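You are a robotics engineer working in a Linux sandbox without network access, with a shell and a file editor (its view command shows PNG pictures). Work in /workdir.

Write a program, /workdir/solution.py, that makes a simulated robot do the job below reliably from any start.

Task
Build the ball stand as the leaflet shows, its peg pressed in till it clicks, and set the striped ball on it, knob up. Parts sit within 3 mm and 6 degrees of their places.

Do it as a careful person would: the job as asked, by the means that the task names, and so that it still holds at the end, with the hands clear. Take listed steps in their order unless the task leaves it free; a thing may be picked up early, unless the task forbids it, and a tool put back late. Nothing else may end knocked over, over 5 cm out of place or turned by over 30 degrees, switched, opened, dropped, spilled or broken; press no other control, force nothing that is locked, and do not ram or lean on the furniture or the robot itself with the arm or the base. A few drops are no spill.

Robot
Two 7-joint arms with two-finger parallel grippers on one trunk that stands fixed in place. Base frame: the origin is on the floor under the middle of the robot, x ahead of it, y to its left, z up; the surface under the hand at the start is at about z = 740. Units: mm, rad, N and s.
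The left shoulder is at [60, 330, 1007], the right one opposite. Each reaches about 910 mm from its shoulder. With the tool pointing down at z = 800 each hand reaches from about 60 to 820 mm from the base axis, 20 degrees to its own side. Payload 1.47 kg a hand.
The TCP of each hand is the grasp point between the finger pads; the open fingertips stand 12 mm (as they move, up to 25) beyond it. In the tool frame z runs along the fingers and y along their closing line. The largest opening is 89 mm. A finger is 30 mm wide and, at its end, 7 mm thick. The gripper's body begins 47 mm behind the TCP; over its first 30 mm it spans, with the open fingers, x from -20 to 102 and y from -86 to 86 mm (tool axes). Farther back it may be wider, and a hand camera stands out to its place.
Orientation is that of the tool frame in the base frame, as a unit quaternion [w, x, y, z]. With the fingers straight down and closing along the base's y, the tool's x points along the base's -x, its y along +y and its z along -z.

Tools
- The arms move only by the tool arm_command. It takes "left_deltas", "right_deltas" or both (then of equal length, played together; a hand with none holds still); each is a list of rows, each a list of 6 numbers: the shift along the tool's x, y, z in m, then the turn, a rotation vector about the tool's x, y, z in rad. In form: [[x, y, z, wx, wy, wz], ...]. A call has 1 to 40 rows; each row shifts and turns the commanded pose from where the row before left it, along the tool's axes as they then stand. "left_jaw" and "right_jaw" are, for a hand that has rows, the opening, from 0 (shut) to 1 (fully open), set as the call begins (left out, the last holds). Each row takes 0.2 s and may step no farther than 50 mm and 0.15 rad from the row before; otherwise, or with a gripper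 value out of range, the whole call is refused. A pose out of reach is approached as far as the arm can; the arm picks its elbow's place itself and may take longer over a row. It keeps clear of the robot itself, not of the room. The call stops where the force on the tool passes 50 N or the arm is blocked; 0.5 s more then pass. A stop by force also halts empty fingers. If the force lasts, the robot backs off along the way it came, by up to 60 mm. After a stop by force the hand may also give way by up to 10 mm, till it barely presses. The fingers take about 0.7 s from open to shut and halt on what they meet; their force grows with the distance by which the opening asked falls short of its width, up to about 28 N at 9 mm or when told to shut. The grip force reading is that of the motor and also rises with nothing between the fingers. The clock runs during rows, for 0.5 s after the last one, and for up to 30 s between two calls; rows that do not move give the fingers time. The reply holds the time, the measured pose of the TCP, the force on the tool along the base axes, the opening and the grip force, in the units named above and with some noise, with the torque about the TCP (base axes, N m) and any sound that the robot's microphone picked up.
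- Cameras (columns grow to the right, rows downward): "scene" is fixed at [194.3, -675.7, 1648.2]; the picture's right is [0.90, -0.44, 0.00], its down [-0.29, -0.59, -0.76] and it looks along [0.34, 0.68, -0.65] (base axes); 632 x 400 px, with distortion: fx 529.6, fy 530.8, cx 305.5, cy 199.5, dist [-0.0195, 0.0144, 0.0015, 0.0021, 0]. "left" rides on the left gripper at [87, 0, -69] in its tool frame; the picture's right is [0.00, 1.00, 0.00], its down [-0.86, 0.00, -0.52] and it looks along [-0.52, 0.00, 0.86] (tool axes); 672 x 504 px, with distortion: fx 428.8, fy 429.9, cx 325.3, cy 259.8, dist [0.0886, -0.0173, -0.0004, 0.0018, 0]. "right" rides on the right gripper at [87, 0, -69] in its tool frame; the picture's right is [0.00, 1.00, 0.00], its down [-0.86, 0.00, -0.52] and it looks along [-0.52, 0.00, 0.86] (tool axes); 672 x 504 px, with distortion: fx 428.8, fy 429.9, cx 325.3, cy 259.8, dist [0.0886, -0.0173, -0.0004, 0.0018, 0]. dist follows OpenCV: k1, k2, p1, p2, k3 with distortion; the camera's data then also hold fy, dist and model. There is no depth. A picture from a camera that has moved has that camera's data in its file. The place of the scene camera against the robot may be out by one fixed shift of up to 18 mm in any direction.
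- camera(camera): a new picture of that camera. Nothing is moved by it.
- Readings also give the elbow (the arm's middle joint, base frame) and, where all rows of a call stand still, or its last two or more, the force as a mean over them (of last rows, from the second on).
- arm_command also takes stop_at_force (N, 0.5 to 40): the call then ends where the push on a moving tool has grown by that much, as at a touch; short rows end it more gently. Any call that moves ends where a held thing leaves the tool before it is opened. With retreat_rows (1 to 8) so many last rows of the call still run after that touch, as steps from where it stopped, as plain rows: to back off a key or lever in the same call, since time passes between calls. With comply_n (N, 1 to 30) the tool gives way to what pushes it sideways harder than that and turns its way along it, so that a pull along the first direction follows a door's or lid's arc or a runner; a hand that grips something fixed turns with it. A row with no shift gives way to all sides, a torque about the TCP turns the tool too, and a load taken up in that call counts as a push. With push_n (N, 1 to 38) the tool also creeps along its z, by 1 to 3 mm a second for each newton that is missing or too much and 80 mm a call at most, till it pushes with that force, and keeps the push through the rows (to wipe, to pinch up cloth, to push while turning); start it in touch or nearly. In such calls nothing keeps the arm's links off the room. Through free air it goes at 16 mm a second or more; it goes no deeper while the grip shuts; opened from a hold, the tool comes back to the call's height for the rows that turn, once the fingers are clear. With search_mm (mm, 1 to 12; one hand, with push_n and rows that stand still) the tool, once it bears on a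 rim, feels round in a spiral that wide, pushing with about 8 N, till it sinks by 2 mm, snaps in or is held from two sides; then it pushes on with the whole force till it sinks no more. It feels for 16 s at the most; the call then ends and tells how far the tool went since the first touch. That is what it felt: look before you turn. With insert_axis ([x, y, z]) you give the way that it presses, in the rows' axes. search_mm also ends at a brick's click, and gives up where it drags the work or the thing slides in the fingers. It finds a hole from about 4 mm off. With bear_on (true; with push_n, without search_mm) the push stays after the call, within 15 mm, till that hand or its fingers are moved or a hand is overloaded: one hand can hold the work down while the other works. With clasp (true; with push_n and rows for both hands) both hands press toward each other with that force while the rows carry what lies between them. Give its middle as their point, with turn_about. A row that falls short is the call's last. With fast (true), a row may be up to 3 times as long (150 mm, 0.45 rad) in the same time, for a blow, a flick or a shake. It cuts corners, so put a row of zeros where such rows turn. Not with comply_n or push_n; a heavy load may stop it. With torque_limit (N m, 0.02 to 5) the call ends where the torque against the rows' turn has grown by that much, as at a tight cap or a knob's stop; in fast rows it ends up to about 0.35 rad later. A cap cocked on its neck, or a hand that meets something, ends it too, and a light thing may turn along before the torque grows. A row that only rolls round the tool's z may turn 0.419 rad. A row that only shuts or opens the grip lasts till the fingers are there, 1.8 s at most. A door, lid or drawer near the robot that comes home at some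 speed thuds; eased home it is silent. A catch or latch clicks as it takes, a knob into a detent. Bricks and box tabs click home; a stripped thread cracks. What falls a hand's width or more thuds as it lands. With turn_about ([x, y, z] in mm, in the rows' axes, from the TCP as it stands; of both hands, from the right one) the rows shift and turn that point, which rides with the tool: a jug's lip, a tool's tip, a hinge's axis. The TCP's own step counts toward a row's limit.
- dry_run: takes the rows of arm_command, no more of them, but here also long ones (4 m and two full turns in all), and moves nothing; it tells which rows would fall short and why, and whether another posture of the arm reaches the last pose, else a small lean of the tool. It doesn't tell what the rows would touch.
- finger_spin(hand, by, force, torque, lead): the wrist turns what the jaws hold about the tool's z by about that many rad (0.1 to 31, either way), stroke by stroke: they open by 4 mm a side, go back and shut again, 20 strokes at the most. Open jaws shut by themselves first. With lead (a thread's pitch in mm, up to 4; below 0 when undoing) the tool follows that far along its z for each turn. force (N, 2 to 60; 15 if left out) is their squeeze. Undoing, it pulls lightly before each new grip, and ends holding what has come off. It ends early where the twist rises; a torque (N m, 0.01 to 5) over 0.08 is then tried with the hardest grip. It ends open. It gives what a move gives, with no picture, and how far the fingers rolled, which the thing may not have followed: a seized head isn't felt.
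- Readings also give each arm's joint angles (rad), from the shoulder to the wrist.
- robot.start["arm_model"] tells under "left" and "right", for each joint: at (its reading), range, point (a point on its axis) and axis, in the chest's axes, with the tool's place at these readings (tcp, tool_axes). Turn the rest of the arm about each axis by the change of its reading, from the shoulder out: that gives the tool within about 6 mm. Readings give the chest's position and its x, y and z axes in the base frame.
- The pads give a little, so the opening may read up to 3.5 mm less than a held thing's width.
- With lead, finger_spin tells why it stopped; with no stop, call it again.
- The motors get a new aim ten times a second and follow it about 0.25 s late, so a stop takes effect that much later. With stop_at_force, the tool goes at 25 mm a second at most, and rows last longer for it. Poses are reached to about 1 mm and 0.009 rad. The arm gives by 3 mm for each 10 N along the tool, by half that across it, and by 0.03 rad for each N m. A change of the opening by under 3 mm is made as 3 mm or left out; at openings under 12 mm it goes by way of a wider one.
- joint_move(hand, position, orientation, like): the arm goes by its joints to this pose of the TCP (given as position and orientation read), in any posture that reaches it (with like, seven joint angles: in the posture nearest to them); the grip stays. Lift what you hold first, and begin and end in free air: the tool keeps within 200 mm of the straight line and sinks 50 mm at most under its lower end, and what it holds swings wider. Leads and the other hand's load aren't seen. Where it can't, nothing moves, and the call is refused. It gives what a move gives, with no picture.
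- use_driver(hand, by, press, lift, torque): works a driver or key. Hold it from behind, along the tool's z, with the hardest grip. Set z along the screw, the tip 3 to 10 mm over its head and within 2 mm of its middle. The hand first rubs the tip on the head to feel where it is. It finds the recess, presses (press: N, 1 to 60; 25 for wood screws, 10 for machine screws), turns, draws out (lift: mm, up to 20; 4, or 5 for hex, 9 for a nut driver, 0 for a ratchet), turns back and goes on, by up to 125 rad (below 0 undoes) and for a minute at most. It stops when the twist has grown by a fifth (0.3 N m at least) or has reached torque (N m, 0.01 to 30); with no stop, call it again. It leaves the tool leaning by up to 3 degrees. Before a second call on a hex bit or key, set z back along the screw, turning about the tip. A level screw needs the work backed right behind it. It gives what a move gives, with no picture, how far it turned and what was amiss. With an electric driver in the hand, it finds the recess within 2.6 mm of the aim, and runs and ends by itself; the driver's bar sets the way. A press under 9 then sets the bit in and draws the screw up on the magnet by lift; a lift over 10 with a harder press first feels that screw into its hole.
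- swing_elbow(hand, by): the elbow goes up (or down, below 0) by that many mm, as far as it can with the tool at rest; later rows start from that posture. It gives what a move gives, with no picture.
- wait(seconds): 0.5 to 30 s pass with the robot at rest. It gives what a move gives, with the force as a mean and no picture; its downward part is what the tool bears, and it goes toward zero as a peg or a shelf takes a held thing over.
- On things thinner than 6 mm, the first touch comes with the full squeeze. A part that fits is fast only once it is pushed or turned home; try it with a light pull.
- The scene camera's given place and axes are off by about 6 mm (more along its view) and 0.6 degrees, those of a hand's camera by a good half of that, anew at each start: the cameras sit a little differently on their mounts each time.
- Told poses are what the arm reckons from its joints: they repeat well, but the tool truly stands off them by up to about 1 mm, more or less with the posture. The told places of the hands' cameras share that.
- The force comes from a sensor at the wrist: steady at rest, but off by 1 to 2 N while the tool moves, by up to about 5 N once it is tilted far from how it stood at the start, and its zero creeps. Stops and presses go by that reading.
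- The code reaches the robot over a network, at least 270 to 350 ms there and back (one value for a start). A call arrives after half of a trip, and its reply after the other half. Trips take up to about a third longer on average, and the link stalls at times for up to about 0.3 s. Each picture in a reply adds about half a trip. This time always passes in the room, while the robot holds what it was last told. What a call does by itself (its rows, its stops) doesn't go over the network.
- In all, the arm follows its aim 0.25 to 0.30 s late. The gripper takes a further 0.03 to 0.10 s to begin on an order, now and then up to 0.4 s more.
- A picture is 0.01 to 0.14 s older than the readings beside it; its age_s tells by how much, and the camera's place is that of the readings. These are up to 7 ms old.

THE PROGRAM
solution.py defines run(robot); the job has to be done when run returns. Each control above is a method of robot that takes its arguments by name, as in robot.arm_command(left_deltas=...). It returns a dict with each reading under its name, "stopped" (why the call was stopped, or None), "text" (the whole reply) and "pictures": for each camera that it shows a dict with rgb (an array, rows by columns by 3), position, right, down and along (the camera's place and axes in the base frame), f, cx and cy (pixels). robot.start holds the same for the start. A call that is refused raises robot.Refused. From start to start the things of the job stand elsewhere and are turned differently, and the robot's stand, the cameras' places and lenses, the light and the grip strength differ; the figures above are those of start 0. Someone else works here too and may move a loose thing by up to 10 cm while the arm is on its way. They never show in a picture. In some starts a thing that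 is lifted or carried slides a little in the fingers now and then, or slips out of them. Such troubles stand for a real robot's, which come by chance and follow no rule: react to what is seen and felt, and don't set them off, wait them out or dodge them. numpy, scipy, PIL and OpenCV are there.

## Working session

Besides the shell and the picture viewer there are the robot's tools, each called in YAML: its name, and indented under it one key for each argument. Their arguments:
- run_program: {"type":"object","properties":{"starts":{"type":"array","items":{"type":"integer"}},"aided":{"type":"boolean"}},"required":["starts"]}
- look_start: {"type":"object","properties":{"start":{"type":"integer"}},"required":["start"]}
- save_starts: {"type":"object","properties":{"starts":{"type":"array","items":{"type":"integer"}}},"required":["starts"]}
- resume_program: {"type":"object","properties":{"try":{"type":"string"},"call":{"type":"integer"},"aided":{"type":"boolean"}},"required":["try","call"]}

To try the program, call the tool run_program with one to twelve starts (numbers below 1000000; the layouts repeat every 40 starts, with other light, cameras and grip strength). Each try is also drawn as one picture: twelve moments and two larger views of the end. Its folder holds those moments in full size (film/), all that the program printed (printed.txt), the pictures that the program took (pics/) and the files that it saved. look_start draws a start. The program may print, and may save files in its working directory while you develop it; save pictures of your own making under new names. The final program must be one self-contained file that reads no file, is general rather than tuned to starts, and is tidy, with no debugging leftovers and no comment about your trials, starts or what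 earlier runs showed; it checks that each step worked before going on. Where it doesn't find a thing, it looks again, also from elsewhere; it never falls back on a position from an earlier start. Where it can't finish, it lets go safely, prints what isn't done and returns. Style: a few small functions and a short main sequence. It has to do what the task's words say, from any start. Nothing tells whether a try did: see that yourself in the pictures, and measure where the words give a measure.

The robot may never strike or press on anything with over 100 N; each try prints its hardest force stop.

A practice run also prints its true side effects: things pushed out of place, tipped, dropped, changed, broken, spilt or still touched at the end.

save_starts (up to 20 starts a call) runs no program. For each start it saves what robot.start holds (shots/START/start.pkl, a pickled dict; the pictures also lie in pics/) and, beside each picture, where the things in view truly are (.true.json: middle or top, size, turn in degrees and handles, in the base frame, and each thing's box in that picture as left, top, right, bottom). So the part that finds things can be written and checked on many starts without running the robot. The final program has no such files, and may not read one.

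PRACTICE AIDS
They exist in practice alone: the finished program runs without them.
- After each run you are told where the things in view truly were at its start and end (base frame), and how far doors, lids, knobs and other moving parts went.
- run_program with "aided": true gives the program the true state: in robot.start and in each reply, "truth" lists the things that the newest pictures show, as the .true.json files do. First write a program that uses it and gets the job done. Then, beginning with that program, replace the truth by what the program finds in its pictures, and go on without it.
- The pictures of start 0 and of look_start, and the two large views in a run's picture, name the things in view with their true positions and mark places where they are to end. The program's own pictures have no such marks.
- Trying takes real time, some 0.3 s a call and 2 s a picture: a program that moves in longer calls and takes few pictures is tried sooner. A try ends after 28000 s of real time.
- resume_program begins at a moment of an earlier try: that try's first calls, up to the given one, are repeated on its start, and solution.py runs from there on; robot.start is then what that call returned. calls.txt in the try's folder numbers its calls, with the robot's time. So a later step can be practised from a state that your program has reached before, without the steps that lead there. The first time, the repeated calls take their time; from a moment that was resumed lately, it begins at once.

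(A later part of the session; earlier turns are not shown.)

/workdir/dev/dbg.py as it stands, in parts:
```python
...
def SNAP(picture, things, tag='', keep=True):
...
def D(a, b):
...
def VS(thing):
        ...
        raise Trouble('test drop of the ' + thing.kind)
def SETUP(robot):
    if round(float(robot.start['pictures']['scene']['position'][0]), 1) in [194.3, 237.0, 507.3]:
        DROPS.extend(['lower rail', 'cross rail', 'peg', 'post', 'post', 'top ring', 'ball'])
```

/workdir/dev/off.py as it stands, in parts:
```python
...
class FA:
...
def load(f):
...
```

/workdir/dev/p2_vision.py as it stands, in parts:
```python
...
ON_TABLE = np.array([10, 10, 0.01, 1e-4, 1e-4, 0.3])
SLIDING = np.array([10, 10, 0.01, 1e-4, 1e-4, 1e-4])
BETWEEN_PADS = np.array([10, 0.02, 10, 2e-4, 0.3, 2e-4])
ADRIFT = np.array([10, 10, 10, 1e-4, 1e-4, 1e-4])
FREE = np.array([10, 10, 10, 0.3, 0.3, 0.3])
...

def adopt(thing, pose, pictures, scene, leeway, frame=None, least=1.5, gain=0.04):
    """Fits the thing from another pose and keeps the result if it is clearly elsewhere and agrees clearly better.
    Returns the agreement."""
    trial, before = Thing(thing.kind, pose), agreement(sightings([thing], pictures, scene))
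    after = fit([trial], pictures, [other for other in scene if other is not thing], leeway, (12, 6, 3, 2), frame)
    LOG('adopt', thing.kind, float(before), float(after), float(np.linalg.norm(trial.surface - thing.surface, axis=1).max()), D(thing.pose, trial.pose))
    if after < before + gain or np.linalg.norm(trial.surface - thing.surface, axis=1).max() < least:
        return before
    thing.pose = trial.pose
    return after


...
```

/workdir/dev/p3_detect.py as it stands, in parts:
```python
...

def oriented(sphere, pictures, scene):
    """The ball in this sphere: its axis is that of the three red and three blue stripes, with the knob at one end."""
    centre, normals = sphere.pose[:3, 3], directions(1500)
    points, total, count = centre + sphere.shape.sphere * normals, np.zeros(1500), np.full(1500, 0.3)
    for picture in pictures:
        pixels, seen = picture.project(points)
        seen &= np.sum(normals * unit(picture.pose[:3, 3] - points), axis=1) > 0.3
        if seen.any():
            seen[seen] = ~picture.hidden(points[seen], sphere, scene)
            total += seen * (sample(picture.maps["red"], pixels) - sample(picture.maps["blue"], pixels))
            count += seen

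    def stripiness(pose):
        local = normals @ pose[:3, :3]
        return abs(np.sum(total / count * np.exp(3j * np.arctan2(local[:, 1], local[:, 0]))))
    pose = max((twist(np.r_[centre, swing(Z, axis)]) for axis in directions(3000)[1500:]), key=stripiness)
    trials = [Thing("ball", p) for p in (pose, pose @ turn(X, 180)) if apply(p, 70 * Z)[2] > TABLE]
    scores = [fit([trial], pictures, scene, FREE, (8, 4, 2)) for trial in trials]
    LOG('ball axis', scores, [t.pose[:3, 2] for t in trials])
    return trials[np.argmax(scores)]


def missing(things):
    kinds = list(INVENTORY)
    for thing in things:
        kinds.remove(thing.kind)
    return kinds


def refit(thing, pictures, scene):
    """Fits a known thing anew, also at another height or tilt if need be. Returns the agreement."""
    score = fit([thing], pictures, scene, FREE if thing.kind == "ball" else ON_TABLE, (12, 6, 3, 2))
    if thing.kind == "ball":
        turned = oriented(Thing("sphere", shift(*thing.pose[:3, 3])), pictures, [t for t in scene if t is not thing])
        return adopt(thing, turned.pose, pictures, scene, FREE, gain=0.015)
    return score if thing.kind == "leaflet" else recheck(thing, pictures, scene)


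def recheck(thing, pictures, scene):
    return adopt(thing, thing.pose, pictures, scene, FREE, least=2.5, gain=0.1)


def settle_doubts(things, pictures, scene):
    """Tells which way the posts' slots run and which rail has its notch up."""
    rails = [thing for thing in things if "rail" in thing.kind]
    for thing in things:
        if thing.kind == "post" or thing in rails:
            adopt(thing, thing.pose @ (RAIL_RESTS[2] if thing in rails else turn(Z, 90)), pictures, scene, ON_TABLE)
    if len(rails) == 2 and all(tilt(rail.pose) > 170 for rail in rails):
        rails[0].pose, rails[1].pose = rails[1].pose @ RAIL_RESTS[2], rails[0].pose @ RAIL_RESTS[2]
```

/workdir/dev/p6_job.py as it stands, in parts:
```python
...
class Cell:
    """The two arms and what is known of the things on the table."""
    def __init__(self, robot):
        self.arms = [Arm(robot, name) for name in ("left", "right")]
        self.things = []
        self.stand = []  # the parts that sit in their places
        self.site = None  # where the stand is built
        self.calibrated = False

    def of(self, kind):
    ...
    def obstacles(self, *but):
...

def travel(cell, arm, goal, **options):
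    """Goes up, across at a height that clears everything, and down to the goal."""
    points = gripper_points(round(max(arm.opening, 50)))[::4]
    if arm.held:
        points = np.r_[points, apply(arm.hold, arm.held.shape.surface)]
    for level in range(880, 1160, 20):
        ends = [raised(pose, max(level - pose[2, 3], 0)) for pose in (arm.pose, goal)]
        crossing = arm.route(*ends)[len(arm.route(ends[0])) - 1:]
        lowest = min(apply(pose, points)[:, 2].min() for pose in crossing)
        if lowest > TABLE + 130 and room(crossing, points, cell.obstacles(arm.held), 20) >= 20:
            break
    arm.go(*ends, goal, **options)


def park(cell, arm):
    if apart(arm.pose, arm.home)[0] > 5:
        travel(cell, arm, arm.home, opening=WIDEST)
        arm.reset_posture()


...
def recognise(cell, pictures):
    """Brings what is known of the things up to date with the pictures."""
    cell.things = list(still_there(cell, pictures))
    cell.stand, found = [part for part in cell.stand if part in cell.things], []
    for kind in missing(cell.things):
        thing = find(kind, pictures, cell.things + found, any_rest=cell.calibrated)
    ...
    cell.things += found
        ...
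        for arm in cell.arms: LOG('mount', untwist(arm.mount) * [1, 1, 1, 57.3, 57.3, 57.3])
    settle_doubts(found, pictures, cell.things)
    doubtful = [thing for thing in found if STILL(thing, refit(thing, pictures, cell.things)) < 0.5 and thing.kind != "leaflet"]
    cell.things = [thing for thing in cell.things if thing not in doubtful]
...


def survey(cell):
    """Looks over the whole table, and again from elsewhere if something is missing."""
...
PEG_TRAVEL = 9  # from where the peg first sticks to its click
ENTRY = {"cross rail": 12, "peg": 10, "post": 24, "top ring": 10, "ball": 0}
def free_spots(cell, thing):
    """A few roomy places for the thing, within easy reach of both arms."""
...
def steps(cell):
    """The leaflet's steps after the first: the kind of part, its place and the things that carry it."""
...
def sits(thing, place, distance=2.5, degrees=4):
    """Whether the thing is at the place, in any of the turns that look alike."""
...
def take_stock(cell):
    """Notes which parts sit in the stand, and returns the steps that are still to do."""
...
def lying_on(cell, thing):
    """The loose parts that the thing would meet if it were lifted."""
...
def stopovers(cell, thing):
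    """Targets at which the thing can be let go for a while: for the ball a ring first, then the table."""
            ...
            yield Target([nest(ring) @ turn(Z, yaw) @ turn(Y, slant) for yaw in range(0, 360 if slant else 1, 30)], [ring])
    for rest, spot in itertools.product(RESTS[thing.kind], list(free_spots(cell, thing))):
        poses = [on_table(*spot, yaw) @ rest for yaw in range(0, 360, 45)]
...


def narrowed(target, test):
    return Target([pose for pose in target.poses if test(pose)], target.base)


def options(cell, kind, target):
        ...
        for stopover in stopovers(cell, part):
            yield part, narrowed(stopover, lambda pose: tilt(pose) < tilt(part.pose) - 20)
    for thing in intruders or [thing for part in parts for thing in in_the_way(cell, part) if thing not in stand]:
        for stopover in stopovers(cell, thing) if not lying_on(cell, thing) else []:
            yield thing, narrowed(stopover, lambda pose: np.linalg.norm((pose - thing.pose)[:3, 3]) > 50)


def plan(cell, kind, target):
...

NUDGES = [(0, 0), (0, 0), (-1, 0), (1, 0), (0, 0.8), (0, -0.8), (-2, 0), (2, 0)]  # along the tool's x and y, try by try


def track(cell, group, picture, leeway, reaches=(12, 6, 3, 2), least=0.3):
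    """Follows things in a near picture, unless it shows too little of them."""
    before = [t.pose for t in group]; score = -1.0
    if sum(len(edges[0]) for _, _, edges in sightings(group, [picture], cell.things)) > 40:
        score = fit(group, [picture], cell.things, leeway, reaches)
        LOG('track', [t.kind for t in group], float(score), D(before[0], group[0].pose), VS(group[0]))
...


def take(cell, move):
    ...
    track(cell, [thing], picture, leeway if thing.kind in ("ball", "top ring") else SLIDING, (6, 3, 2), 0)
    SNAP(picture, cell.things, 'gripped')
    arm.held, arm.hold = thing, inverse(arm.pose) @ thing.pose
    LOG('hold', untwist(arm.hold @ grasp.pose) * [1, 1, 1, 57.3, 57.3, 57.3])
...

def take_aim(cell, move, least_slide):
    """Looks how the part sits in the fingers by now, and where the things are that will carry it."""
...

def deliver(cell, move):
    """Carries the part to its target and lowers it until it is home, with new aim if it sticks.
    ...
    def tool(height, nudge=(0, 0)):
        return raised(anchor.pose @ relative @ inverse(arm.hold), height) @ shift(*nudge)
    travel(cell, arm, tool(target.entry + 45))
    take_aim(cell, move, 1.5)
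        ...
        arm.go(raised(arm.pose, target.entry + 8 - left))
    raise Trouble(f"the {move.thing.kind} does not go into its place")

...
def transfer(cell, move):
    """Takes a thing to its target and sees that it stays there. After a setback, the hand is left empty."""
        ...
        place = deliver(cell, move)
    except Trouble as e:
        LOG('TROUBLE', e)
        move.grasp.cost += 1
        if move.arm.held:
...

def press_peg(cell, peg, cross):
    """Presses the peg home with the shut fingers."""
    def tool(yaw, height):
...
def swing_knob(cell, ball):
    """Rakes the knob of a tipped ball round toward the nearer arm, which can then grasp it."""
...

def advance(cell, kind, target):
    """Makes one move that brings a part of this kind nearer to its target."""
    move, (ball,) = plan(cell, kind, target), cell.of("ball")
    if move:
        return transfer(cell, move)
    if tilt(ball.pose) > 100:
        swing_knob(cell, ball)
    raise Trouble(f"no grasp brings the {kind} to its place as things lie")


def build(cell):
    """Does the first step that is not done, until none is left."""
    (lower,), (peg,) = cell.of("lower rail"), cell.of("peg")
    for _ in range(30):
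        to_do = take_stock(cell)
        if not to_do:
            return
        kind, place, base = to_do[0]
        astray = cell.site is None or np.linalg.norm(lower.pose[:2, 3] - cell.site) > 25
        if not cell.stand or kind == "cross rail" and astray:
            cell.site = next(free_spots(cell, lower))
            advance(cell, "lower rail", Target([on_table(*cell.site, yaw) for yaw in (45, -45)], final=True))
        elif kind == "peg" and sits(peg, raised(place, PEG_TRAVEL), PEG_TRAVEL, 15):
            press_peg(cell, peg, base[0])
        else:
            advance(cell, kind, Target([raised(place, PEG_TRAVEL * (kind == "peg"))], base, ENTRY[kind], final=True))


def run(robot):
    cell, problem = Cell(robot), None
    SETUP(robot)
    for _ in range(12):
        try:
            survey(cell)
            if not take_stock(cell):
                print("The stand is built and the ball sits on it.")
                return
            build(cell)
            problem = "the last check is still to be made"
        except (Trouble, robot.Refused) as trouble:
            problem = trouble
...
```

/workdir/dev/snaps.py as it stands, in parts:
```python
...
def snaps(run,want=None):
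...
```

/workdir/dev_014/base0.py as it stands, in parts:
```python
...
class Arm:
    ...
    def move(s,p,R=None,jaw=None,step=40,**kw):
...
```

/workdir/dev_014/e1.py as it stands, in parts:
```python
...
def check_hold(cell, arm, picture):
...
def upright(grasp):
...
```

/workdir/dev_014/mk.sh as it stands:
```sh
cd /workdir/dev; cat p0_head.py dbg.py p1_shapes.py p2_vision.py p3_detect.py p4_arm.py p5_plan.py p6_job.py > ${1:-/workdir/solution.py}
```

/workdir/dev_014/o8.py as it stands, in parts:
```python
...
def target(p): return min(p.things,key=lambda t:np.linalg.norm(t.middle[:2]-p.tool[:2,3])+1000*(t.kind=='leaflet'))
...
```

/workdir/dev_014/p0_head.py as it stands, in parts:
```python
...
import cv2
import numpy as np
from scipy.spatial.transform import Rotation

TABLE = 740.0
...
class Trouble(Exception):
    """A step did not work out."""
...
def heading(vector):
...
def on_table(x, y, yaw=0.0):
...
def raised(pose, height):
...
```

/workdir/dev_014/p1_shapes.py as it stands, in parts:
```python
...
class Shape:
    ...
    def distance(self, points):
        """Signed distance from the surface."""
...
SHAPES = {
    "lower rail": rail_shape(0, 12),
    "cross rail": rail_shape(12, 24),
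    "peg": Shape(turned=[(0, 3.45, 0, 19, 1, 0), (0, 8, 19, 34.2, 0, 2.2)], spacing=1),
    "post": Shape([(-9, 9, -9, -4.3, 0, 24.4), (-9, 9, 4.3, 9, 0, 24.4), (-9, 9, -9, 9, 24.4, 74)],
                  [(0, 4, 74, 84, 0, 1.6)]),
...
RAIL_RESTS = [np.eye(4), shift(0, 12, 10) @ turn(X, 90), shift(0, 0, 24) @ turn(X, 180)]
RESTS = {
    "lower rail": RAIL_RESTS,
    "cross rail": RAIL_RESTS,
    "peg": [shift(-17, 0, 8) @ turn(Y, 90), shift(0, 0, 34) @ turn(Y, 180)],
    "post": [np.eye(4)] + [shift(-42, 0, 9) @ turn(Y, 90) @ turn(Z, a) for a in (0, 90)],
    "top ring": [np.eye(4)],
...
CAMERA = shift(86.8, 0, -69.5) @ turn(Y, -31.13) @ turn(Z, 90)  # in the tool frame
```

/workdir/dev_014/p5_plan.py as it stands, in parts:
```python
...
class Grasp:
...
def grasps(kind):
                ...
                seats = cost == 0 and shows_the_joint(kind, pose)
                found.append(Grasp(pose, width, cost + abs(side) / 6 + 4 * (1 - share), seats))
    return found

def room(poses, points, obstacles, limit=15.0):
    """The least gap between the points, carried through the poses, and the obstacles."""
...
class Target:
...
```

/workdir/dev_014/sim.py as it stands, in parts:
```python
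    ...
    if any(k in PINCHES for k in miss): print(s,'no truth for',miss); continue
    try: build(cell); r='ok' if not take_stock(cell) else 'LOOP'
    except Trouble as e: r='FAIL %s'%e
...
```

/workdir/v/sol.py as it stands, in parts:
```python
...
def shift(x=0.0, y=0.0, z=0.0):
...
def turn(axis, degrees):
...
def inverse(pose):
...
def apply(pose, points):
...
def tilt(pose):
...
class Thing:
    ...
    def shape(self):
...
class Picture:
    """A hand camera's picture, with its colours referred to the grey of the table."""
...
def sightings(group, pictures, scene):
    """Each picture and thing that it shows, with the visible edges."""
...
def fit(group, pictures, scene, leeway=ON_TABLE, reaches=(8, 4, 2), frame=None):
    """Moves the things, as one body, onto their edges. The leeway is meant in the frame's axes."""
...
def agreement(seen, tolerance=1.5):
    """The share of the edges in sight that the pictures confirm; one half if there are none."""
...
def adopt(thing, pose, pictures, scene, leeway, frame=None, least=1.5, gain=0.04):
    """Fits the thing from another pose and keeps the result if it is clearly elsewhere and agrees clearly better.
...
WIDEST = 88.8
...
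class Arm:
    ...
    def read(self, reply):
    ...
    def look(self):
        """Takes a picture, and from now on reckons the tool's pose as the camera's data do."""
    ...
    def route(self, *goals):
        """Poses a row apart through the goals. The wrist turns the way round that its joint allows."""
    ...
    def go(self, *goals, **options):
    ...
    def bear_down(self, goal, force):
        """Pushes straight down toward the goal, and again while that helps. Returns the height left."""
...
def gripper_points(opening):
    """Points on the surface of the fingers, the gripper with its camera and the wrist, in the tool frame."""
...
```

```bash
cd /workdir; rm -rf runs/015_start5/pics runs/015_start5/snaps.pkl; cat > dev/h1.py <<'E'
import re,sys,glob
__name__='x'
exec(open('/workdir/dev/snaps.py').read())
def vec(s): return np.array([float(x) for x in s.split()])
cases=[]
for f in sorted(glob.glob('/workdir/runs/01[45]*/log.txt')):
    run=f.split('/')[3]
    if run=='015_start5': continue
    cs=[]; n=9
    for l in open(f):
        if ' picture ' in l[:14]: pic=int(l.split()[-1])
        if ' hold ' in l[:11]: g=pic; n=0
        if ' adopt ' in l[:12]: kind=re.search(r'adopt ([a-z ]+?) \d',l)[1]
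        if ' held ' in l[:11] and n<2:
            n+=1; m=re.search(r'vs truth \[(.*?)\] yaw (\S+) tilt ([\d.]+)/([\d.]+)',l)
            if m and n==2: cs.append(dict(run=run,t=l[:4],kind=kind,g=g,a=pic,err=vec(m[1]),tilt=float(m[4])))
    want={c[k] for c in cs for k in 'ga'}; raw={}
    with open(f'/workdir/runs/{run}/snaps.pkl','rb') as h:
        while True:
            try: i,d=pickle.load(h)
            except EOFError: break
            if i in want: raw[i]=d
    for c in cs:
        if c['a'] in raw and c['g'] in raw: c['G'],c['A']=raw[c['g']],raw[c['a']]; cases.append(c)
pickle.dump(cases,open('/workdir/v/hand.pkl','wb')); print(len(cases))
E
python dev/h1.py; cat > dev/h2.py <<'E'
import sys
__name__='x'
exec(open('/workdir/dev/snaps.py').read())
LOG=lambda *a:None
def pic(d):
    d=dict(d); d['rgb']=cv2.imdecode(d['rgb'],1)[...,::-1]; a=FA(d['hand']); a.opening=d['opening']; a.mount=d['mount']
    p=Picture(d,a); p.raw=d['rgb']; p.things=[Thing(k,q) for k,q in d['things']]; return p
def held(p,kind): return min((t for t in p.things if t.kind==kind),key=lambda t:np.linalg.norm(t.middle-p.tool[:3,3]))
ACROSS=np.array([0.01,1,0.01,0.02,1e-4,0.003]); SAGGING=np.array([0.3,0.3,0.75,0.005,0.02,0.002])
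GAIN=float(os.environ.get('GAIN',0.1))
res={}
for c in pickle.load(open('/workdir/v/hand.pkl','rb')):
    k=c['kind']
    if k not in sys.argv[1:]: continue
    G,A=pic(c['G']),pic(c['A']); g,a=held(G,k),held(A,k); truth=a.middle-c['err']
    base=A.tool@inverse(G.tool)@g.pose; e0=apply(base,g.shape.middle)-truth
    s0=agreement(sightings([g],[G],G.things)); s1=fit([g],[G],G.things,ACROSS,(6,3,2),G.tool@shift(z=15))
    a.pose=A.tool@inverse(G.tool)@g.pose; start=a.pose
    down=-(G.tool[2,:3]+A.tool[2,:3]); frame=A.tool@shift(z=15)@turn(Y,np.degrees(np.arctan2(down[0],down[2])))
    s2=agreement(sightings([a],[A],A.things)); gains=[]
    for sag,pitch in itertools.product((0,3,6),(0,-8,8)):
        s3=adopt(a,frame@shift(z=sag)@turn(Y,pitch)@inverse(frame)@start,[A],A.things,SAGGING,frame,0.5,GAIN)
        if s3>0.7: break
    e1=a.middle-truth; moved=a.pose is not start
    res.setdefault(k,[]).append([np.linalg.norm(e) for e in (c['err'],e0,e1)]+[s0,s1,s2])
    if moved or np.linalg.norm(e1)>2 or s3<0.6: print(c['run'],c['t'],k,'%.2f %.2f | %.2f %.2f'%(s0,s1,s2,s3),'old',c['err'],'rigid',e0.round(1),'new',e1.round(1),'tilt %.1f/%.0f'%(tilt(a.pose),c['tilt']),'MOVED' if moved else '')
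for k,r in res.items(): print(k,len(r),'rms old/rigid/new',np.sqrt((np.array(r)[:,:3]**2).mean(0)),'scores',np.mean(r,0)[3:])
E
cd v; (python ../dev/h2.py post > a.txt & python ../dev/h2.py peg ball "lower rail" "cross rail" > b.txt; wait); cat a.txt b.txt | sed 's/  */ /g'
```

```text
113
014_start16 871 post 0.70 0.83 | 0.57 0.78 old [-0.9 -2.2 -1.5] rigid [-0. -1.4 1.3] new [-0.1 -1. 0.1] tilt 0.5/0 MOVED
014_start3 741 post 0.75 0.77 | 0.82 0.82 old [ 1. 1.8 -0.1] rigid [ 1. 1.8 -0.1] new [ 1. 1.8 -0.1] tilt 0.4/0 
014_start3 870 post 0.76 0.85 | 0.84 0.84 old [ 1.9 2.3 -0. ] rigid [1.9 2.3 0. ] new [2. 2.2 0. ] tilt 0.5/0 
015_start0 1800 post 0.61 0.78 | 0.63 0.75 old [-1.7 1.4 -3.4] rigid [-0.2 -0.2 -0. ] new [0.4 0.3 0.1] tilt 1.9/2 MOVED
015_start0 2167 post 0.66 0.81 | 0.68 0.79 old [-1.7 1.3 -2.8] rigid [-0.3 -0.2 0.3] new [0.2 0.1 0.4] tilt 1.4/1 MOVED
015_start0 2493 post 0.55 0.55 | 0.57 0.75 old [-2.3 -0.6 -0.4] rigid [0.8 2.2 2. ] new [0.2 1.4 1.9] tilt 2.5/0 MOVED
015_start0 2911 post 0.43 0.57 | 0.71 0.71 old [-1.2 -0.4 0.4] rigid [0.4 1.1 2.4] new [0.5 1. 2.4] tilt 0.9/1 
015_start2 1353 post 0.72 0.72 | 0.50 0.66 old [-0.5 0.9 -2. ] rigid [0.3 0.1 1.3] new [ 0.5 -0.1 -0.5] tilt 0.4/0 MOVED
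015_start2 1422 post 0.70 0.70 | 0.59 0.73 old [-0.1 -0.3 10.3] rigid [-0.1 -0.3 10.3] new [-0.4 -0.6 10.1] tilt 1.0/180 MOVED
015_start2 1861 post 0.81 0.83 | 0.16 0.44 old [-0.1 -1.6 0. ] rigid [14.4 13.1 2.1] new [12.7 10.5 2.1] tilt 7.5/0 MOVED
post 48 rms old/rigid/new [2.24 3.45 3.06] scores [0.72 0.79 0.73]
014_start16 630 lower rail 0.77 0.78 | 0.74 0.86 old [-0. -0.5 0.9] rigid [ 0.1 -0.4 0.5] new [-0. -0.4 0.9] tilt 0.5/1 MOVED
014_start16 1153 ball 0.82 0.81 | 0.37 0.73 old [ 0.8 -1. 0.4] rigid [-2.4 -1. -1.5] new [ 0.6 -0.9 -0.7] tilt 1.1/1 MOVED
014_start2 551 lower rail 0.81 0.81 | 0.46 0.80 old [-0.4 -0.9 -0.6] rigid [-0.5 -1. 1.5] new [-0.4 -0.8 -0.4] tilt 0.3/0 MOVED
014_start2 616 cross rail 0.82 0.91 | 0.80 0.94 old [ 0.1 -0.1 0.1] rigid [ 0.1 -0.1 0.1] new [ 0.3 -0. -0.2] tilt 0.8/0 MOVED
014_start3 444 lower rail 0.82 0.85 | 0.84 0.84 old [1.1 1.8 0. ] rigid [1.1 1.8 0. ] new [ 1.1 1.8 -0. ] tilt 0.1/0 
014_start3 640 peg 0.58 0.58 | 0.71 0.71 old [ 1.4 -1.2 0.4] rigid [ 2.3 -2.1 0.4] new [ 2.3 -2.1 0.4] tilt 2.4/2 
014_start9 734 cross rail 0.89 0.91 | 0.82 0.94 old [ 0.4 -0.2 -0.1] rigid [ 0.4 -0.2 -0.1] new [ 0.5 -0.2 -0.4] tilt 0.6/0 MOVED
015_start13 1320 ball 0.66 0.66 | 0.69 0.69 old [ 0.7 2.3 -0.2] rigid [ 0.7 2.3 -0.2] new [ 0.7 2.3 -0.2] tilt 0.1/5 
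015_start18 673 cross rail 0.78 0.83 | 0.78 0.89 old [1.3 0.4 0.4] rigid [1.3 0.4 0.4] new [ 1.4 0.5 -0.1] tilt 0.3/0 MOVED
015_start18 918 peg 0.58 0.58 | 0.34 0.60 old [ 0.9 1.9 -2.3] rigid [ 0.9 -0.4 -1.3] new [ 1. -0.1 -0.7] tilt 89.2/90 MOVED
015_start18 2003 ball 0.81 0.81 | 0.85 0.85 old [ 1.7 1.2 -0.1] rigid [ 1.7 1.2 -0.1] new [ 1.7 1.2 -0.1] tilt 0.1/0 
015_start2 611 cross rail 0.82 0.91 | 0.80 0.94 old [0.7 0.4 0.8] rigid [0.7 0.4 0.8] new [0.9 0.4 0.4] tilt 0.9/0 MOVED
015_start2 843 peg 0.52 0.52 | 0.49 0.49 old [ 2.1 1.4 -2.8] rigid [ 0.6 -0.1 -1. ] new [ 0.6 -0.1 -1. ] tilt 88.8/89 
015_start2 915 peg 0.50 0.50 | 0.60 0.77 old [-1.4 -3. 0. ] rigid [-0.3 -1.9 0.3] new [-0.8 -1.9 0.2] tilt 1.3/2 MOVED
015_start2 1979 ball 0.67 0.67 | 0.60 0.74 old [-0.4 1.3 -0.1] rigid [-0.4 1.4 0.3] new [-0.2 1.2 -0. ] tilt 0.5/1 MOVED
015_start20 2360 ball 0.79 0.79 | 0.73 0.73 old [2.1 0.1 1. ] rigid [2.1 0.1 1. ] new [2.1 0.1 1. ] tilt 0.3/0 
lower rail 12 rms old/rigid/new [1.05 1.1 1.04] scores [0.77 0.81 0.76]
cross rail 11 rms old/rigid/new [1.02 1.02 1.04] scores [0.81 0.86 0.83]
peg 15 rms old/rigid/new [2.71 1.43 1.4 ] scores [0.59 0.59 0.67]
ball 16 rms old/rigid/new [1.86 1.47 1.29] scores [0.72 0.74 0.7 ]
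```

```bash
cd /workdir; awk '$1>=1105 && $1<=1160' runs/015_start13/log.txt | grep "picture\|track\|MOVE" | sed 's/  */ /g' | cut -c1-150
```

```text
1119 picture 93
1119 track ['ball'] 0.82 [-0.98 -0.09 1.39 -0.31 0.09 -0. ] | vs truth [-0.3 0.3 -0.5] yaw 15.5 tilt 125.1/124.0
1123 picture 94
1123 track ['ball'] 0.81 [ 0.53 -0.01 -0.56 -2.22 -0.91 -0. ] | vs truth [-0.4 0.8 0.1] yaw 15.5 tilt 126.0/124.0
1130 picture 95
1135 picture 96
1148 picture 97
1155 picture 98
```

```bash
cd /workdir; python dev/snaps.py 015_start13 v/m.png 0.75 94 95 96 97; grep -c . v/a.txt
```

```text
11
```

View /workdir/v/m.png

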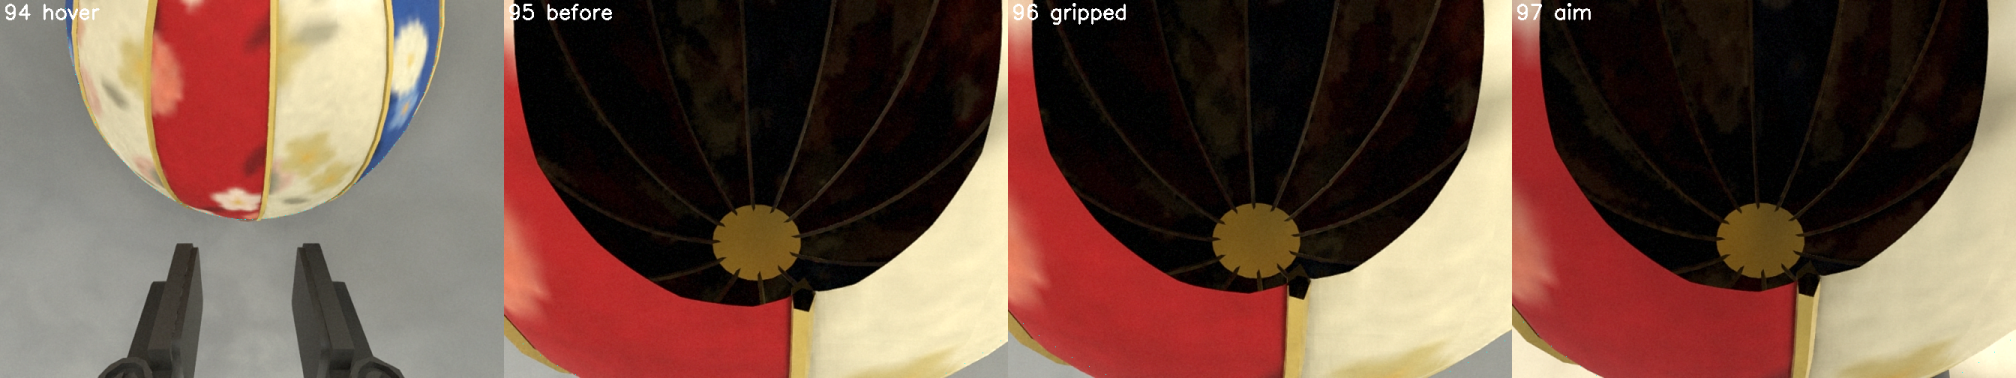

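```bash
cd /workdir; cat > dev/ed.py <<'E'
def sub(p,pairs):
    p='/workdir/dev/'+p; s=open(p).read()
    for pair in pairs:
        if len(pair)==3:
            a,z,b=pair; assert s.count(a)==1,(p,a,s.count(a)); i=s.index(a); j=s.index(z,i+1) if z else len(s); s=s[:i]+b+s[j:]
        else:
            a,b=pair; assert s.count(a)==1,(p,a,s.count(a)); s=s.replace(a,b)
    open(p,'w').write(s)
E
cd dev; python - <<'E'
from ed import sub
sub('p0_head.py',[('import numpy as np\n','import numpy as np\nfrom scipy.ndimage import maximum_filter1d\n')])
sub('p1_shapes.py',[('RESTS = {\n','ON_END = shift(-12, 0, 76) @ turn(Y, 90)  # how a fallen rail is stood up on its way to being righted\nRESTS = {\n')])
sub('p2_vision.py',[
('BETWEEN_PADS = np.array([10, 0.02, 10, 2e-4, 0.3, 2e-4])\n','ACROSS_PADS = np.array([0.01, 1, 0.01, 0.02, 1e-4, 0.003])\nALONG_PADS = np.array([0.3, 0.3, 0.75, 0.005, 0.02, 0.002])\n'),
('def adopt(','''def edge_count(seen):
    return sum(len(points) for _, _, (points, _) in seen)


def adopt('''),
])
sub('p3_detect.py',[
('def oriented(sphere, pictures, scene):','def oriented(sphere, pictures, scene, *guesses):'),
('    trials = [Thing("ball", p) for p in (pose,','def missing','''
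    def support(trial):
        return (fit([trial], pictures, scene, FREE, (8, 4, 2)) - 0.4) * edge_count(sightings([trial], pictures, scene))
    return max((Thing("ball", p) for p in (*guesses, pose, pose @ turn(X, 180)) if apply(p, 70 * Z)[2] > TABLE), key=support)


'''),
('def refit(','def recheck','''def refit(thing, pictures, scene):
    """Fits a known thing anew, also at another height or tilt if need be. Returns the agreement."""
    score = fit([thing], pictures, scene, FREE if thing.kind == "ball" else ON_TABLE, (12, 6, 3, 2))
    if thing.kind == "ball" and score > 0.4:
        others = [other for other in scene if other is not thing]
        thing.pose = oriented(Thing("sphere", shift(*thing.pose[:3, 3])), pictures, others, thing.pose).pose
        return agreement(sightings([thing], pictures, scene))
    return score if thing.kind in ("ball", "leaflet") else recheck(thing, pictures, scene)


'''),
('def settle_doubts(','    if len(rails) == 2','''def settle_doubts(things, pictures, scene):
    """Tells which way the posts' slots and pins point and which rail has its notch up."""
    rails, posts = ([thing for thing in things if word in thing.kind] for word in ("rail", "post"))
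    for thing in rails + posts:
        fit([thing], pictures, scene, ON_TABLE, (12, 6, 3, 2))
        pose, doubts = thing.pose, [RAIL_RESTS[2] if thing in rails else turn(Z, 90)]
        if thing in posts and tilt(pose) > 45:
            doubts += [shift(z=74) @ turn(X, 180) @ turn(Z, spin) for spin in (0, 90)]
        for doubt in doubts:
            adopt(thing, pose @ doubt, pictures, scene, ON_TABLE, gain=0.03)
'''),
])
sub('p5_plan.py',[
('''                found.append(Grasp(pose, width, cost + abs(side) / 6 + 4 * (1 - share), seats))
''','''                blind = SHAPES[kind].distance((pose @ CAMERA)[:3, 3]) < 40
                found.append(Grasp(pose, width, cost + abs(side) / 6 + 4 * (1 - share) + 4 * blind, seats))
''')])
sub('p6_job.py',[
('''        self.calibrated = False
''','''        self.cleared = []  # the things that were put out of the way, once for each time
        self.calibrated = False
'''),
('def travel(','def park','''def travel(cell, arm, goal, **options):
    """Goes up, across over everything and down to the goal. A load is kept low, lest it fall far."""
    points = gripper_points(round(arm.opening if arm.held else WIDEST))[::3]
    if arm.held:
        points = np.r_[points, apply(arm.hold, arm.held.shape.surface)]

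    def safe_level(pose):
        above_table = apply(pose, points)[:, 2].min() - TABLE
        lift = 30 - above_table if arm.held else max(130 - above_table, 0)
        while lift < 300 and room([raised(pose, lift)], points, cell.obstacles(arm.held), 28) < 28:
            lift += 10
        return pose[2, 3] + lift
    path = arm.route(goal)
    levels = maximum_filter1d([safe_level(pose) for pose in path], 3)
    arm.go(*(raised(pose, level - pose[2, 3]) for pose, level in zip(path, levels)), goal, **options)


'''),
('    settle_doubts(found, pictures, cell.things)\n','    settle_doubts([thing for thing in cell.things if thing not in cell.stand], pictures, cell.things)\n'),
('    for rest, spot in itertools.product(RESTS[thing.kind], list(free_spots(cell, thing))):','    rests = RESTS[thing.kind] + [ON_END] * ("rail" in thing.kind)\n    for rest, spot in itertools.product(rests, list(free_spots(cell, thing))):'),
('def narrowed(','''def awry(kind, pose):
    """How far a thing is from upright. A rail on its side is farther than one on its end."""
    return tilt(pose) + 30 * abs(pose[2, 1]) * ("rail" in kind)


def narrowed('''),
('lambda pose: tilt(pose) < tilt(part.pose) - 20)','lambda pose: awry(kind, pose) < awry(kind, part.pose) - 20)'),
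('''        for stopover in stopovers(cell, thing) if not lying_on(cell, thing) else []:
''','''        for stopover in stopovers(cell, thing) if cell.cleared.count(thing) < 2 and not lying_on(cell, thing) else []:
'''),
('    if sum(len(edges[0]) for _, _, edges in sightings(group, [picture], cell.things)) > 40:','    if edge_count(sightings(group, [picture], cell.things)) > 40:'),
('def track(cell, group, picture, leeway, reaches=(12, 6, 3, 2), least=0.3):','def track(cell, group, picture, leeway, reaches=(12, 6, 3, 2), least=0.3, frame=None):'),
('score = fit(group, [picture], cell.things, leeway, reaches)','score = fit(group, [picture], cell.things, leeway, reaches, frame)'),
('''    SNAP(picture, cell.things, 'gripped')
''','''    track(cell, [thing], picture, ACROSS_PADS, (6, 3, 2), 0, arm.pose @ PADS)
    SNAP(picture, cell.things, 'gripped')
'''),
('NUDGES = [','PADS = shift(z=15)  # where things are pinched, in the tool frame\nNUDGES = ['),
('def take_aim(','def deliver','''def check_hold(cell, move, picture):
    """Finds how the part sits in the fingers by now: it may have sagged and swung between the pads."""
    arm, thing, start = move.arm, move.thing, move.thing.pose
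    down = -(arm.pose + move.pick @ move.grasp.pose)[2]
    frame = arm.pose @ PADS @ turn(Y, heading((down[2], down[0])))
    leeway, gain = (FREE, 0.04) if thing.kind == "top ring" else (ALONG_PADS, 0.1)
    for pitch, sag in itertools.product((0, -7, 7, -15, 15), (0, 3, 6)):
        slid = frame @ shift(z=sag) @ turn(Y, pitch) @ inverse(frame) @ start
        score = adopt(thing, slid, [picture], cell.things, leeway, frame, 0.3, gain)
        if score > 0.62:
            break
    track(cell, [thing], picture, ACROSS_PADS, (3, 2), 0, arm.pose @ PADS)
    arm.hold = inverse(arm.pose) @ thing.pose
    LOG('held', float(score), VS(thing))
    if score < 0.35:
        SNAP(picture, cell.things, 'slid')
        raise Trouble(f"the {thing.kind} has slid in the fingers")


def take_aim(cell, move):
    """Looks at the part in the fingers and at the things that will carry it."""
    picture, base = move.arm.look(), move.target.base
    if edge_count(sightings([move.thing], [picture], cell.things)) > 40:
        check_hold(cell, move, picture)
    if base:
        track(cell, cell.stand if base[0] in cell.stand else base, picture, ON_TABLE)
    if base and "rail" in base[0].kind:
        track(cell, base, picture, ON_TABLE, (3, 2), 0)
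    SNAP(picture, cell.things, 'aim')


'''),
('    travel(cell, arm, tool(target.entry + 45))','    raise Trouble(f"the {move.thing.kind} does not go','''    travel(cell, arm, tool(target.entry + 35))
    take_aim(cell, move)
    for attempt, nudge in enumerate(NUDGES):
        arm.go(tool(target.entry + 10), stop_at_force=15)
        take_aim(cell, move)
        for height in (6, 2.5):
            arm.go(tool(target.entry + height, nudge), stop_at_force=15)
        left = arm.bear_down(tool(0, nudge), 10 if target.entry else 4)
        LOG('SEAT', move.thing.kind, attempt, float(left), D(tool(0), arm.pose))
        if left < (target.entry / 2 + 1 if target.entry else 3 + 2 * attempt):
            if left > 2.2 and target.entry and move.thing.kind != "peg":
                arm.bear_down(tool(0), 22)
            return anchor.pose @ relative
        arm.go(raised(arm.pose, max(target.entry + 8 - left, 5)))
'''),
('def advance(',None,'''def advance(cell, kind, target):
    """Makes one move that brings a part of this kind nearer to its target."""
    move, (ball,) = plan(cell, kind, target), cell.of("ball")
    if not move:
        if tilt(ball.pose) > 100:
            swing_knob(cell, ball)
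        raise Trouble(f"no grasp brings the {kind} to its place as things lie")
    transfer(cell, move)
    if move.thing.kind != kind or move.thing.kind == "post" and not move.target.final:
        cell.cleared.append(move.thing)


def work_on(cell, kind, place, base):
    """Takes the next action toward one of the leaflet's steps; the lower rail is laid out before all others."""
    (lower,), (peg,) = cell.of("lower rail"), cell.of("peg")
    astray = cell.site is None or np.linalg.norm(lower.pose[:2, 3] - cell.site) > 25
    if not cell.stand or kind == "cross rail" and astray:
        cell.site = next(free_spots(cell, lower))
        advance(cell, "lower rail", Target([on_table(*cell.site, yaw) for yaw in (45, -45)], final=True))
    elif kind == "peg" and sits(peg, raised(place, PEG_TRAVEL), PEG_TRAVEL, 15):
        press_peg(cell, peg, base[0])
    else:
        advance(cell, kind, Target([raised(place, PEG_TRAVEL * (kind == "peg"))], base, ENTRY[kind], final=True))


def give_up(cell, robot, to_do):
    with contextlib.suppress(Trouble, robot.Refused):
        for arm in cell.arms:
            park(cell, arm)
    print("Not done:", ", ".join(kind for kind, _, _ in to_do) or "the check of all the steps")


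def run(robot):
    """Works through the steps. The whole table is looked over first, last, and after each setback."""
    cell, to_do, setbacks = Cell(robot), [], 0
    SETUP(robot)
    for _ in range(60):
        try:
            if setbacks or not to_do:
                survey(cell)
                to_do = take_stock(cell)
                if not to_do:
                    return print("The stand is built and the ball sits on it.")
            work_on(cell, *to_do[0])
            to_do, setbacks = take_stock(cell), 0
        except (Trouble, robot.Refused) as trouble:
            LOG('TROUBLE', trouble)
            print(f"Setback: {trouble}.")
            setbacks += 1
        if setbacks > 5 or OVERTIME():
            break
    give_up(cell, robot, to_do)
'''),
("        LOG('TROUBLE', e)\n",""),("except Trouble as e:","except Trouble:"),
])
s=open('dbg.py').read()
s=s[:s.index('def SETUP')]+'''def SETUP(robot):
    pass
def OVERTIME():
    return _time.time() - _t0 > 3300
'''
open('dbg.py','w').write(s)
sub('sim.py',[("    try: build(cell); r='ok' if not take_stock(cell) else 'LOOP'","    try:\n        exec(os.environ.get('EDIT','')); build(cell); r='ok' if not take_stock(cell) else 'LOOP'"),
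("def press_peg","def build(cell):\n    for _ in range(25):\n        to_do=take_stock(cell)\n        if not to_do: return\n        work_on(cell,*to_do[0])\ndef press_peg")])
E
sh mk.sh; cd ..; (EDIT="t=cell.of('cross rail')[0]; t.pose=t.pose@RAIL_RESTS[1]; t=cell.of('lower rail')[0]; t.pose=t.pose@RAIL_RESTS[2]" python dev/sim.py 3 5 > v/a.txt 2>&1 & sleep 2; EDIT="t=cell.of('cross rail')[0]; t.pose=t.pose@RAIL_RESTS[2]; t=cell.of('lower rail')[0]; t.pose=t.pose@RAIL_RESTS[1]; t=cell.of('peg')[0]; t.pose=on_table(*t.pose[:2,3])@RESTS['peg'][1]" python dev/sim.py 20 18 > v/b.txt 2>&1; wait); cat v/a.txt v/b.txt
```

```text
3 ok  32s [410. -10.] Ll~12 Ll12 Cl~14 Cr~13 Cl2 gr~4 gr18 pl1 pl0 pl0 pl0 Rr0 Br0(0>0)
5 ok ['leaflet'] 17s [ 390. -220.] Ll~12 Ll15 Cl~14 Cl~12 Cl2 gl~3 gr16 pl1 pl0 pl0 pl1 Rr3 Br0(0>0)
20 FAIL no grasp brings the peg to its place as things lie ['leaflet'] 44s [380. -70.] Ll~14 Lr12 Cl~12 Cl~12 Cl2 Br~0(0>0) pl~0 pl~0
18 FAIL no grasp brings the peg to its place as things lie ['leaflet'] 29s [400.  30.] Lr~14 Ll12 Cl~12 Cr~12 Cl2 Br~13(0>0) Rr~0
```

```bash
cd /workdir; ls; wc -l dev/*.py; cat dev/mk.sh; cat dev/dbg.py
```

```text
__pycache__
dev
dev_014
pics
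runs
shots
solution.py
start0
truthlib.py
v
    36 dev/base0.py
    52 dev/dbg.py
   224 dev/e1.py
    21 dev/e2.py
     8 dev/ed.py
    25 dev/h1.py
    27 dev/h2.py
    17 dev/held.py
     5 dev/mos.py
    10 dev/o1.py
    14 dev/o10.py
     7 dev/o11.py
     7 dev/o2.py
    44 dev/o3.py
    75 dev/o4.py
     4 dev/o5.py
    14 dev/o6.py
    44 dev/o7.py
    25 dev/o8.py
    39 dev/o9.py
    34 dev/off.py
   105 dev/p0_head.py
   205 dev/p1_shapes.py
   221 dev/p2_vision.py
   140 dev/p3_detect.py
   134 dev/p4_arm.py
   137 dev/p5_plan.py
   512 dev/p6_job.py
    17 dev/rect.py
    43 dev/sim.py
    21 dev/snaps.py
    26 dev/t1.py
     5 dev/t10.py
    32 dev/t2.py
    23 dev/t3.py
    42 dev/t4.py
    11 dev/t5.py
    11 dev/t6.py
    15 dev/t7.py
     9 dev/t8.py
     8 dev/t9.py
     9 dev/z.py
  2458 total
cd /workdir/dev; cat p0_head.py dbg.py p1_shapes.py p2_vision.py p3_detect.py p4_arm.py p5_plan.py p6_job.py > ${1:-/workdir/solution.py}


import pickle, time as _time
np.set_printoptions(suppress=True, precision=2, linewidth=200)
_log = open('log.txt', 'w'); _pics = []; _t0 = _time.time(); _truth = [None]; COST = [0]
KIND={'lower rail':'lower rail','cross rail':'cross rail','slotted post':'post','top ring':'top ring','peg block':'block','cork ring':'cork ring','locking peg':'peg','striped ball':'ball','leaflet':'leaflet'}
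def LOG(*a):
    print('%4d' % (_time.time() - _t0), *[round(x, 2) if isinstance(x, float) else x for x in a], file=_log, flush=True)
_recent = []
def KEEP(picture, data):
    picture.index = len(_pics); _pics.append(1)
    d = dict(data); d.update(hand=picture.arm.name, opening=picture.arm.opening)
    d['rgb'] = cv2.imencode('.png', data['rgb'][..., ::-1])[1]
    picture.data = d
    LOG('picture', picture.index)
def SNAP(picture, things, tag='', keep=True):
    d = dict(picture.data); d.update(mount=picture.arm.mount, things=[(t.kind, t.pose.copy()) for t in things], tag=tag)
    if not keep: d['rgb'] = cv2.imencode('.jpg', cv2.imdecode(d['rgb'], 1), [cv2.IMWRITE_JPEG_QUALITY, 97])[1]
    with open('snaps.pkl', 'ab') as f: pickle.dump((picture.index, d), f)
def LOGCALL(arm, goal, opening, options):
    r = arm.reply; n = arm.name
    extra = [l for l in r['text'].split('\n') if not l.startswith(('left_', 'right_', 'time_s', 'chest', 'stopped', 'left joints', 'right joints'))]
    LOG('  call', n[0], r['time_s'], arm.pose[:3, 3].round(1), 'err', (untwist(inverse(goal) @ arm.pose) * [1, 1, 1, 57.3, 57.3, 57.3]).round(1), 'F', r[n + '_wrist_force'], 'open', r[n + '_opening'], r[n + '_grip_force'],
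        ' '.join(str(v) for k, v in options.items() if 'jaw' not in k), (r['stopped'] or '').replace('the force on the tool changed by as much as was asked', 'touch').split('; the commanded')[0][:200], [e[:200] for e in extra] or '')
def P(pose):
    return '%s yaw %.1f tilt %.1f' % (pose[:3, 3].round(2), heading(pose[:3, 0]), angle(pose[:3, 2], Z))
def D(a, b):
    return untwist(inverse(a) @ b) * [1, 1, 1, 57.3, 57.3, 57.3]
def LOGMOVE(m):
    a, b = m.pick @ m.grasp.pose, m.place @ m.grasp.pose
    LOG('MOVE', m.thing.kind, m.arm.name, 'final' if m.target.final else 'stop', 'cost %.1f' % COST[0], m.pick[:3, 3].round(), 'tilt %.0f lean %.0f ->' % (tilt(m.pick), 180 - tilt(a)), m.place[:3, 3].round(), 'tilt %.0f lean %.0f' % (tilt(m.place), 180 - tilt(b)))
def VS(thing):
    for T in _recent[:-17:-1]:
        c = [x for x in T if KIND.get(x['name']) == thing.kind]
        if c:
            x = min(c, key=lambda x: np.linalg.norm(thing.middle - x['centre']))
            if thing.kind == 'post' and np.linalg.norm(thing.middle - x['centre']) > 25: continue
            e = (heading(thing.pose[:3, 0]) - x['yaw'] + 45) % 90 - 45
            return '| vs truth %s yaw %.1f tilt %.1f/%.1f' % ((thing.middle - x['centre']).round(1), e, tilt(thing.pose), x['tilt'])
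    return ''
def STILL(thing, score):
    LOG('still', thing.kind, float(score), VS(thing)); return score
DROPS = []
def DROP(cell, arm, thing):
    if thing.kind in DROPS:
        DROPS.remove(thing.kind); arm.go(raised(arm.pose, 40)); arm.held = None
        arm.play(arm.route(shift(-30, 0, 60) @ arm.pose)[1:], 60); LOG('DROPPED', thing.kind)
        raise Trouble('test drop of the ' + thing.kind)
def SETUP(robot):
    pass
def OVERTIME():
    return _time.time() - _t0 > 3300
```

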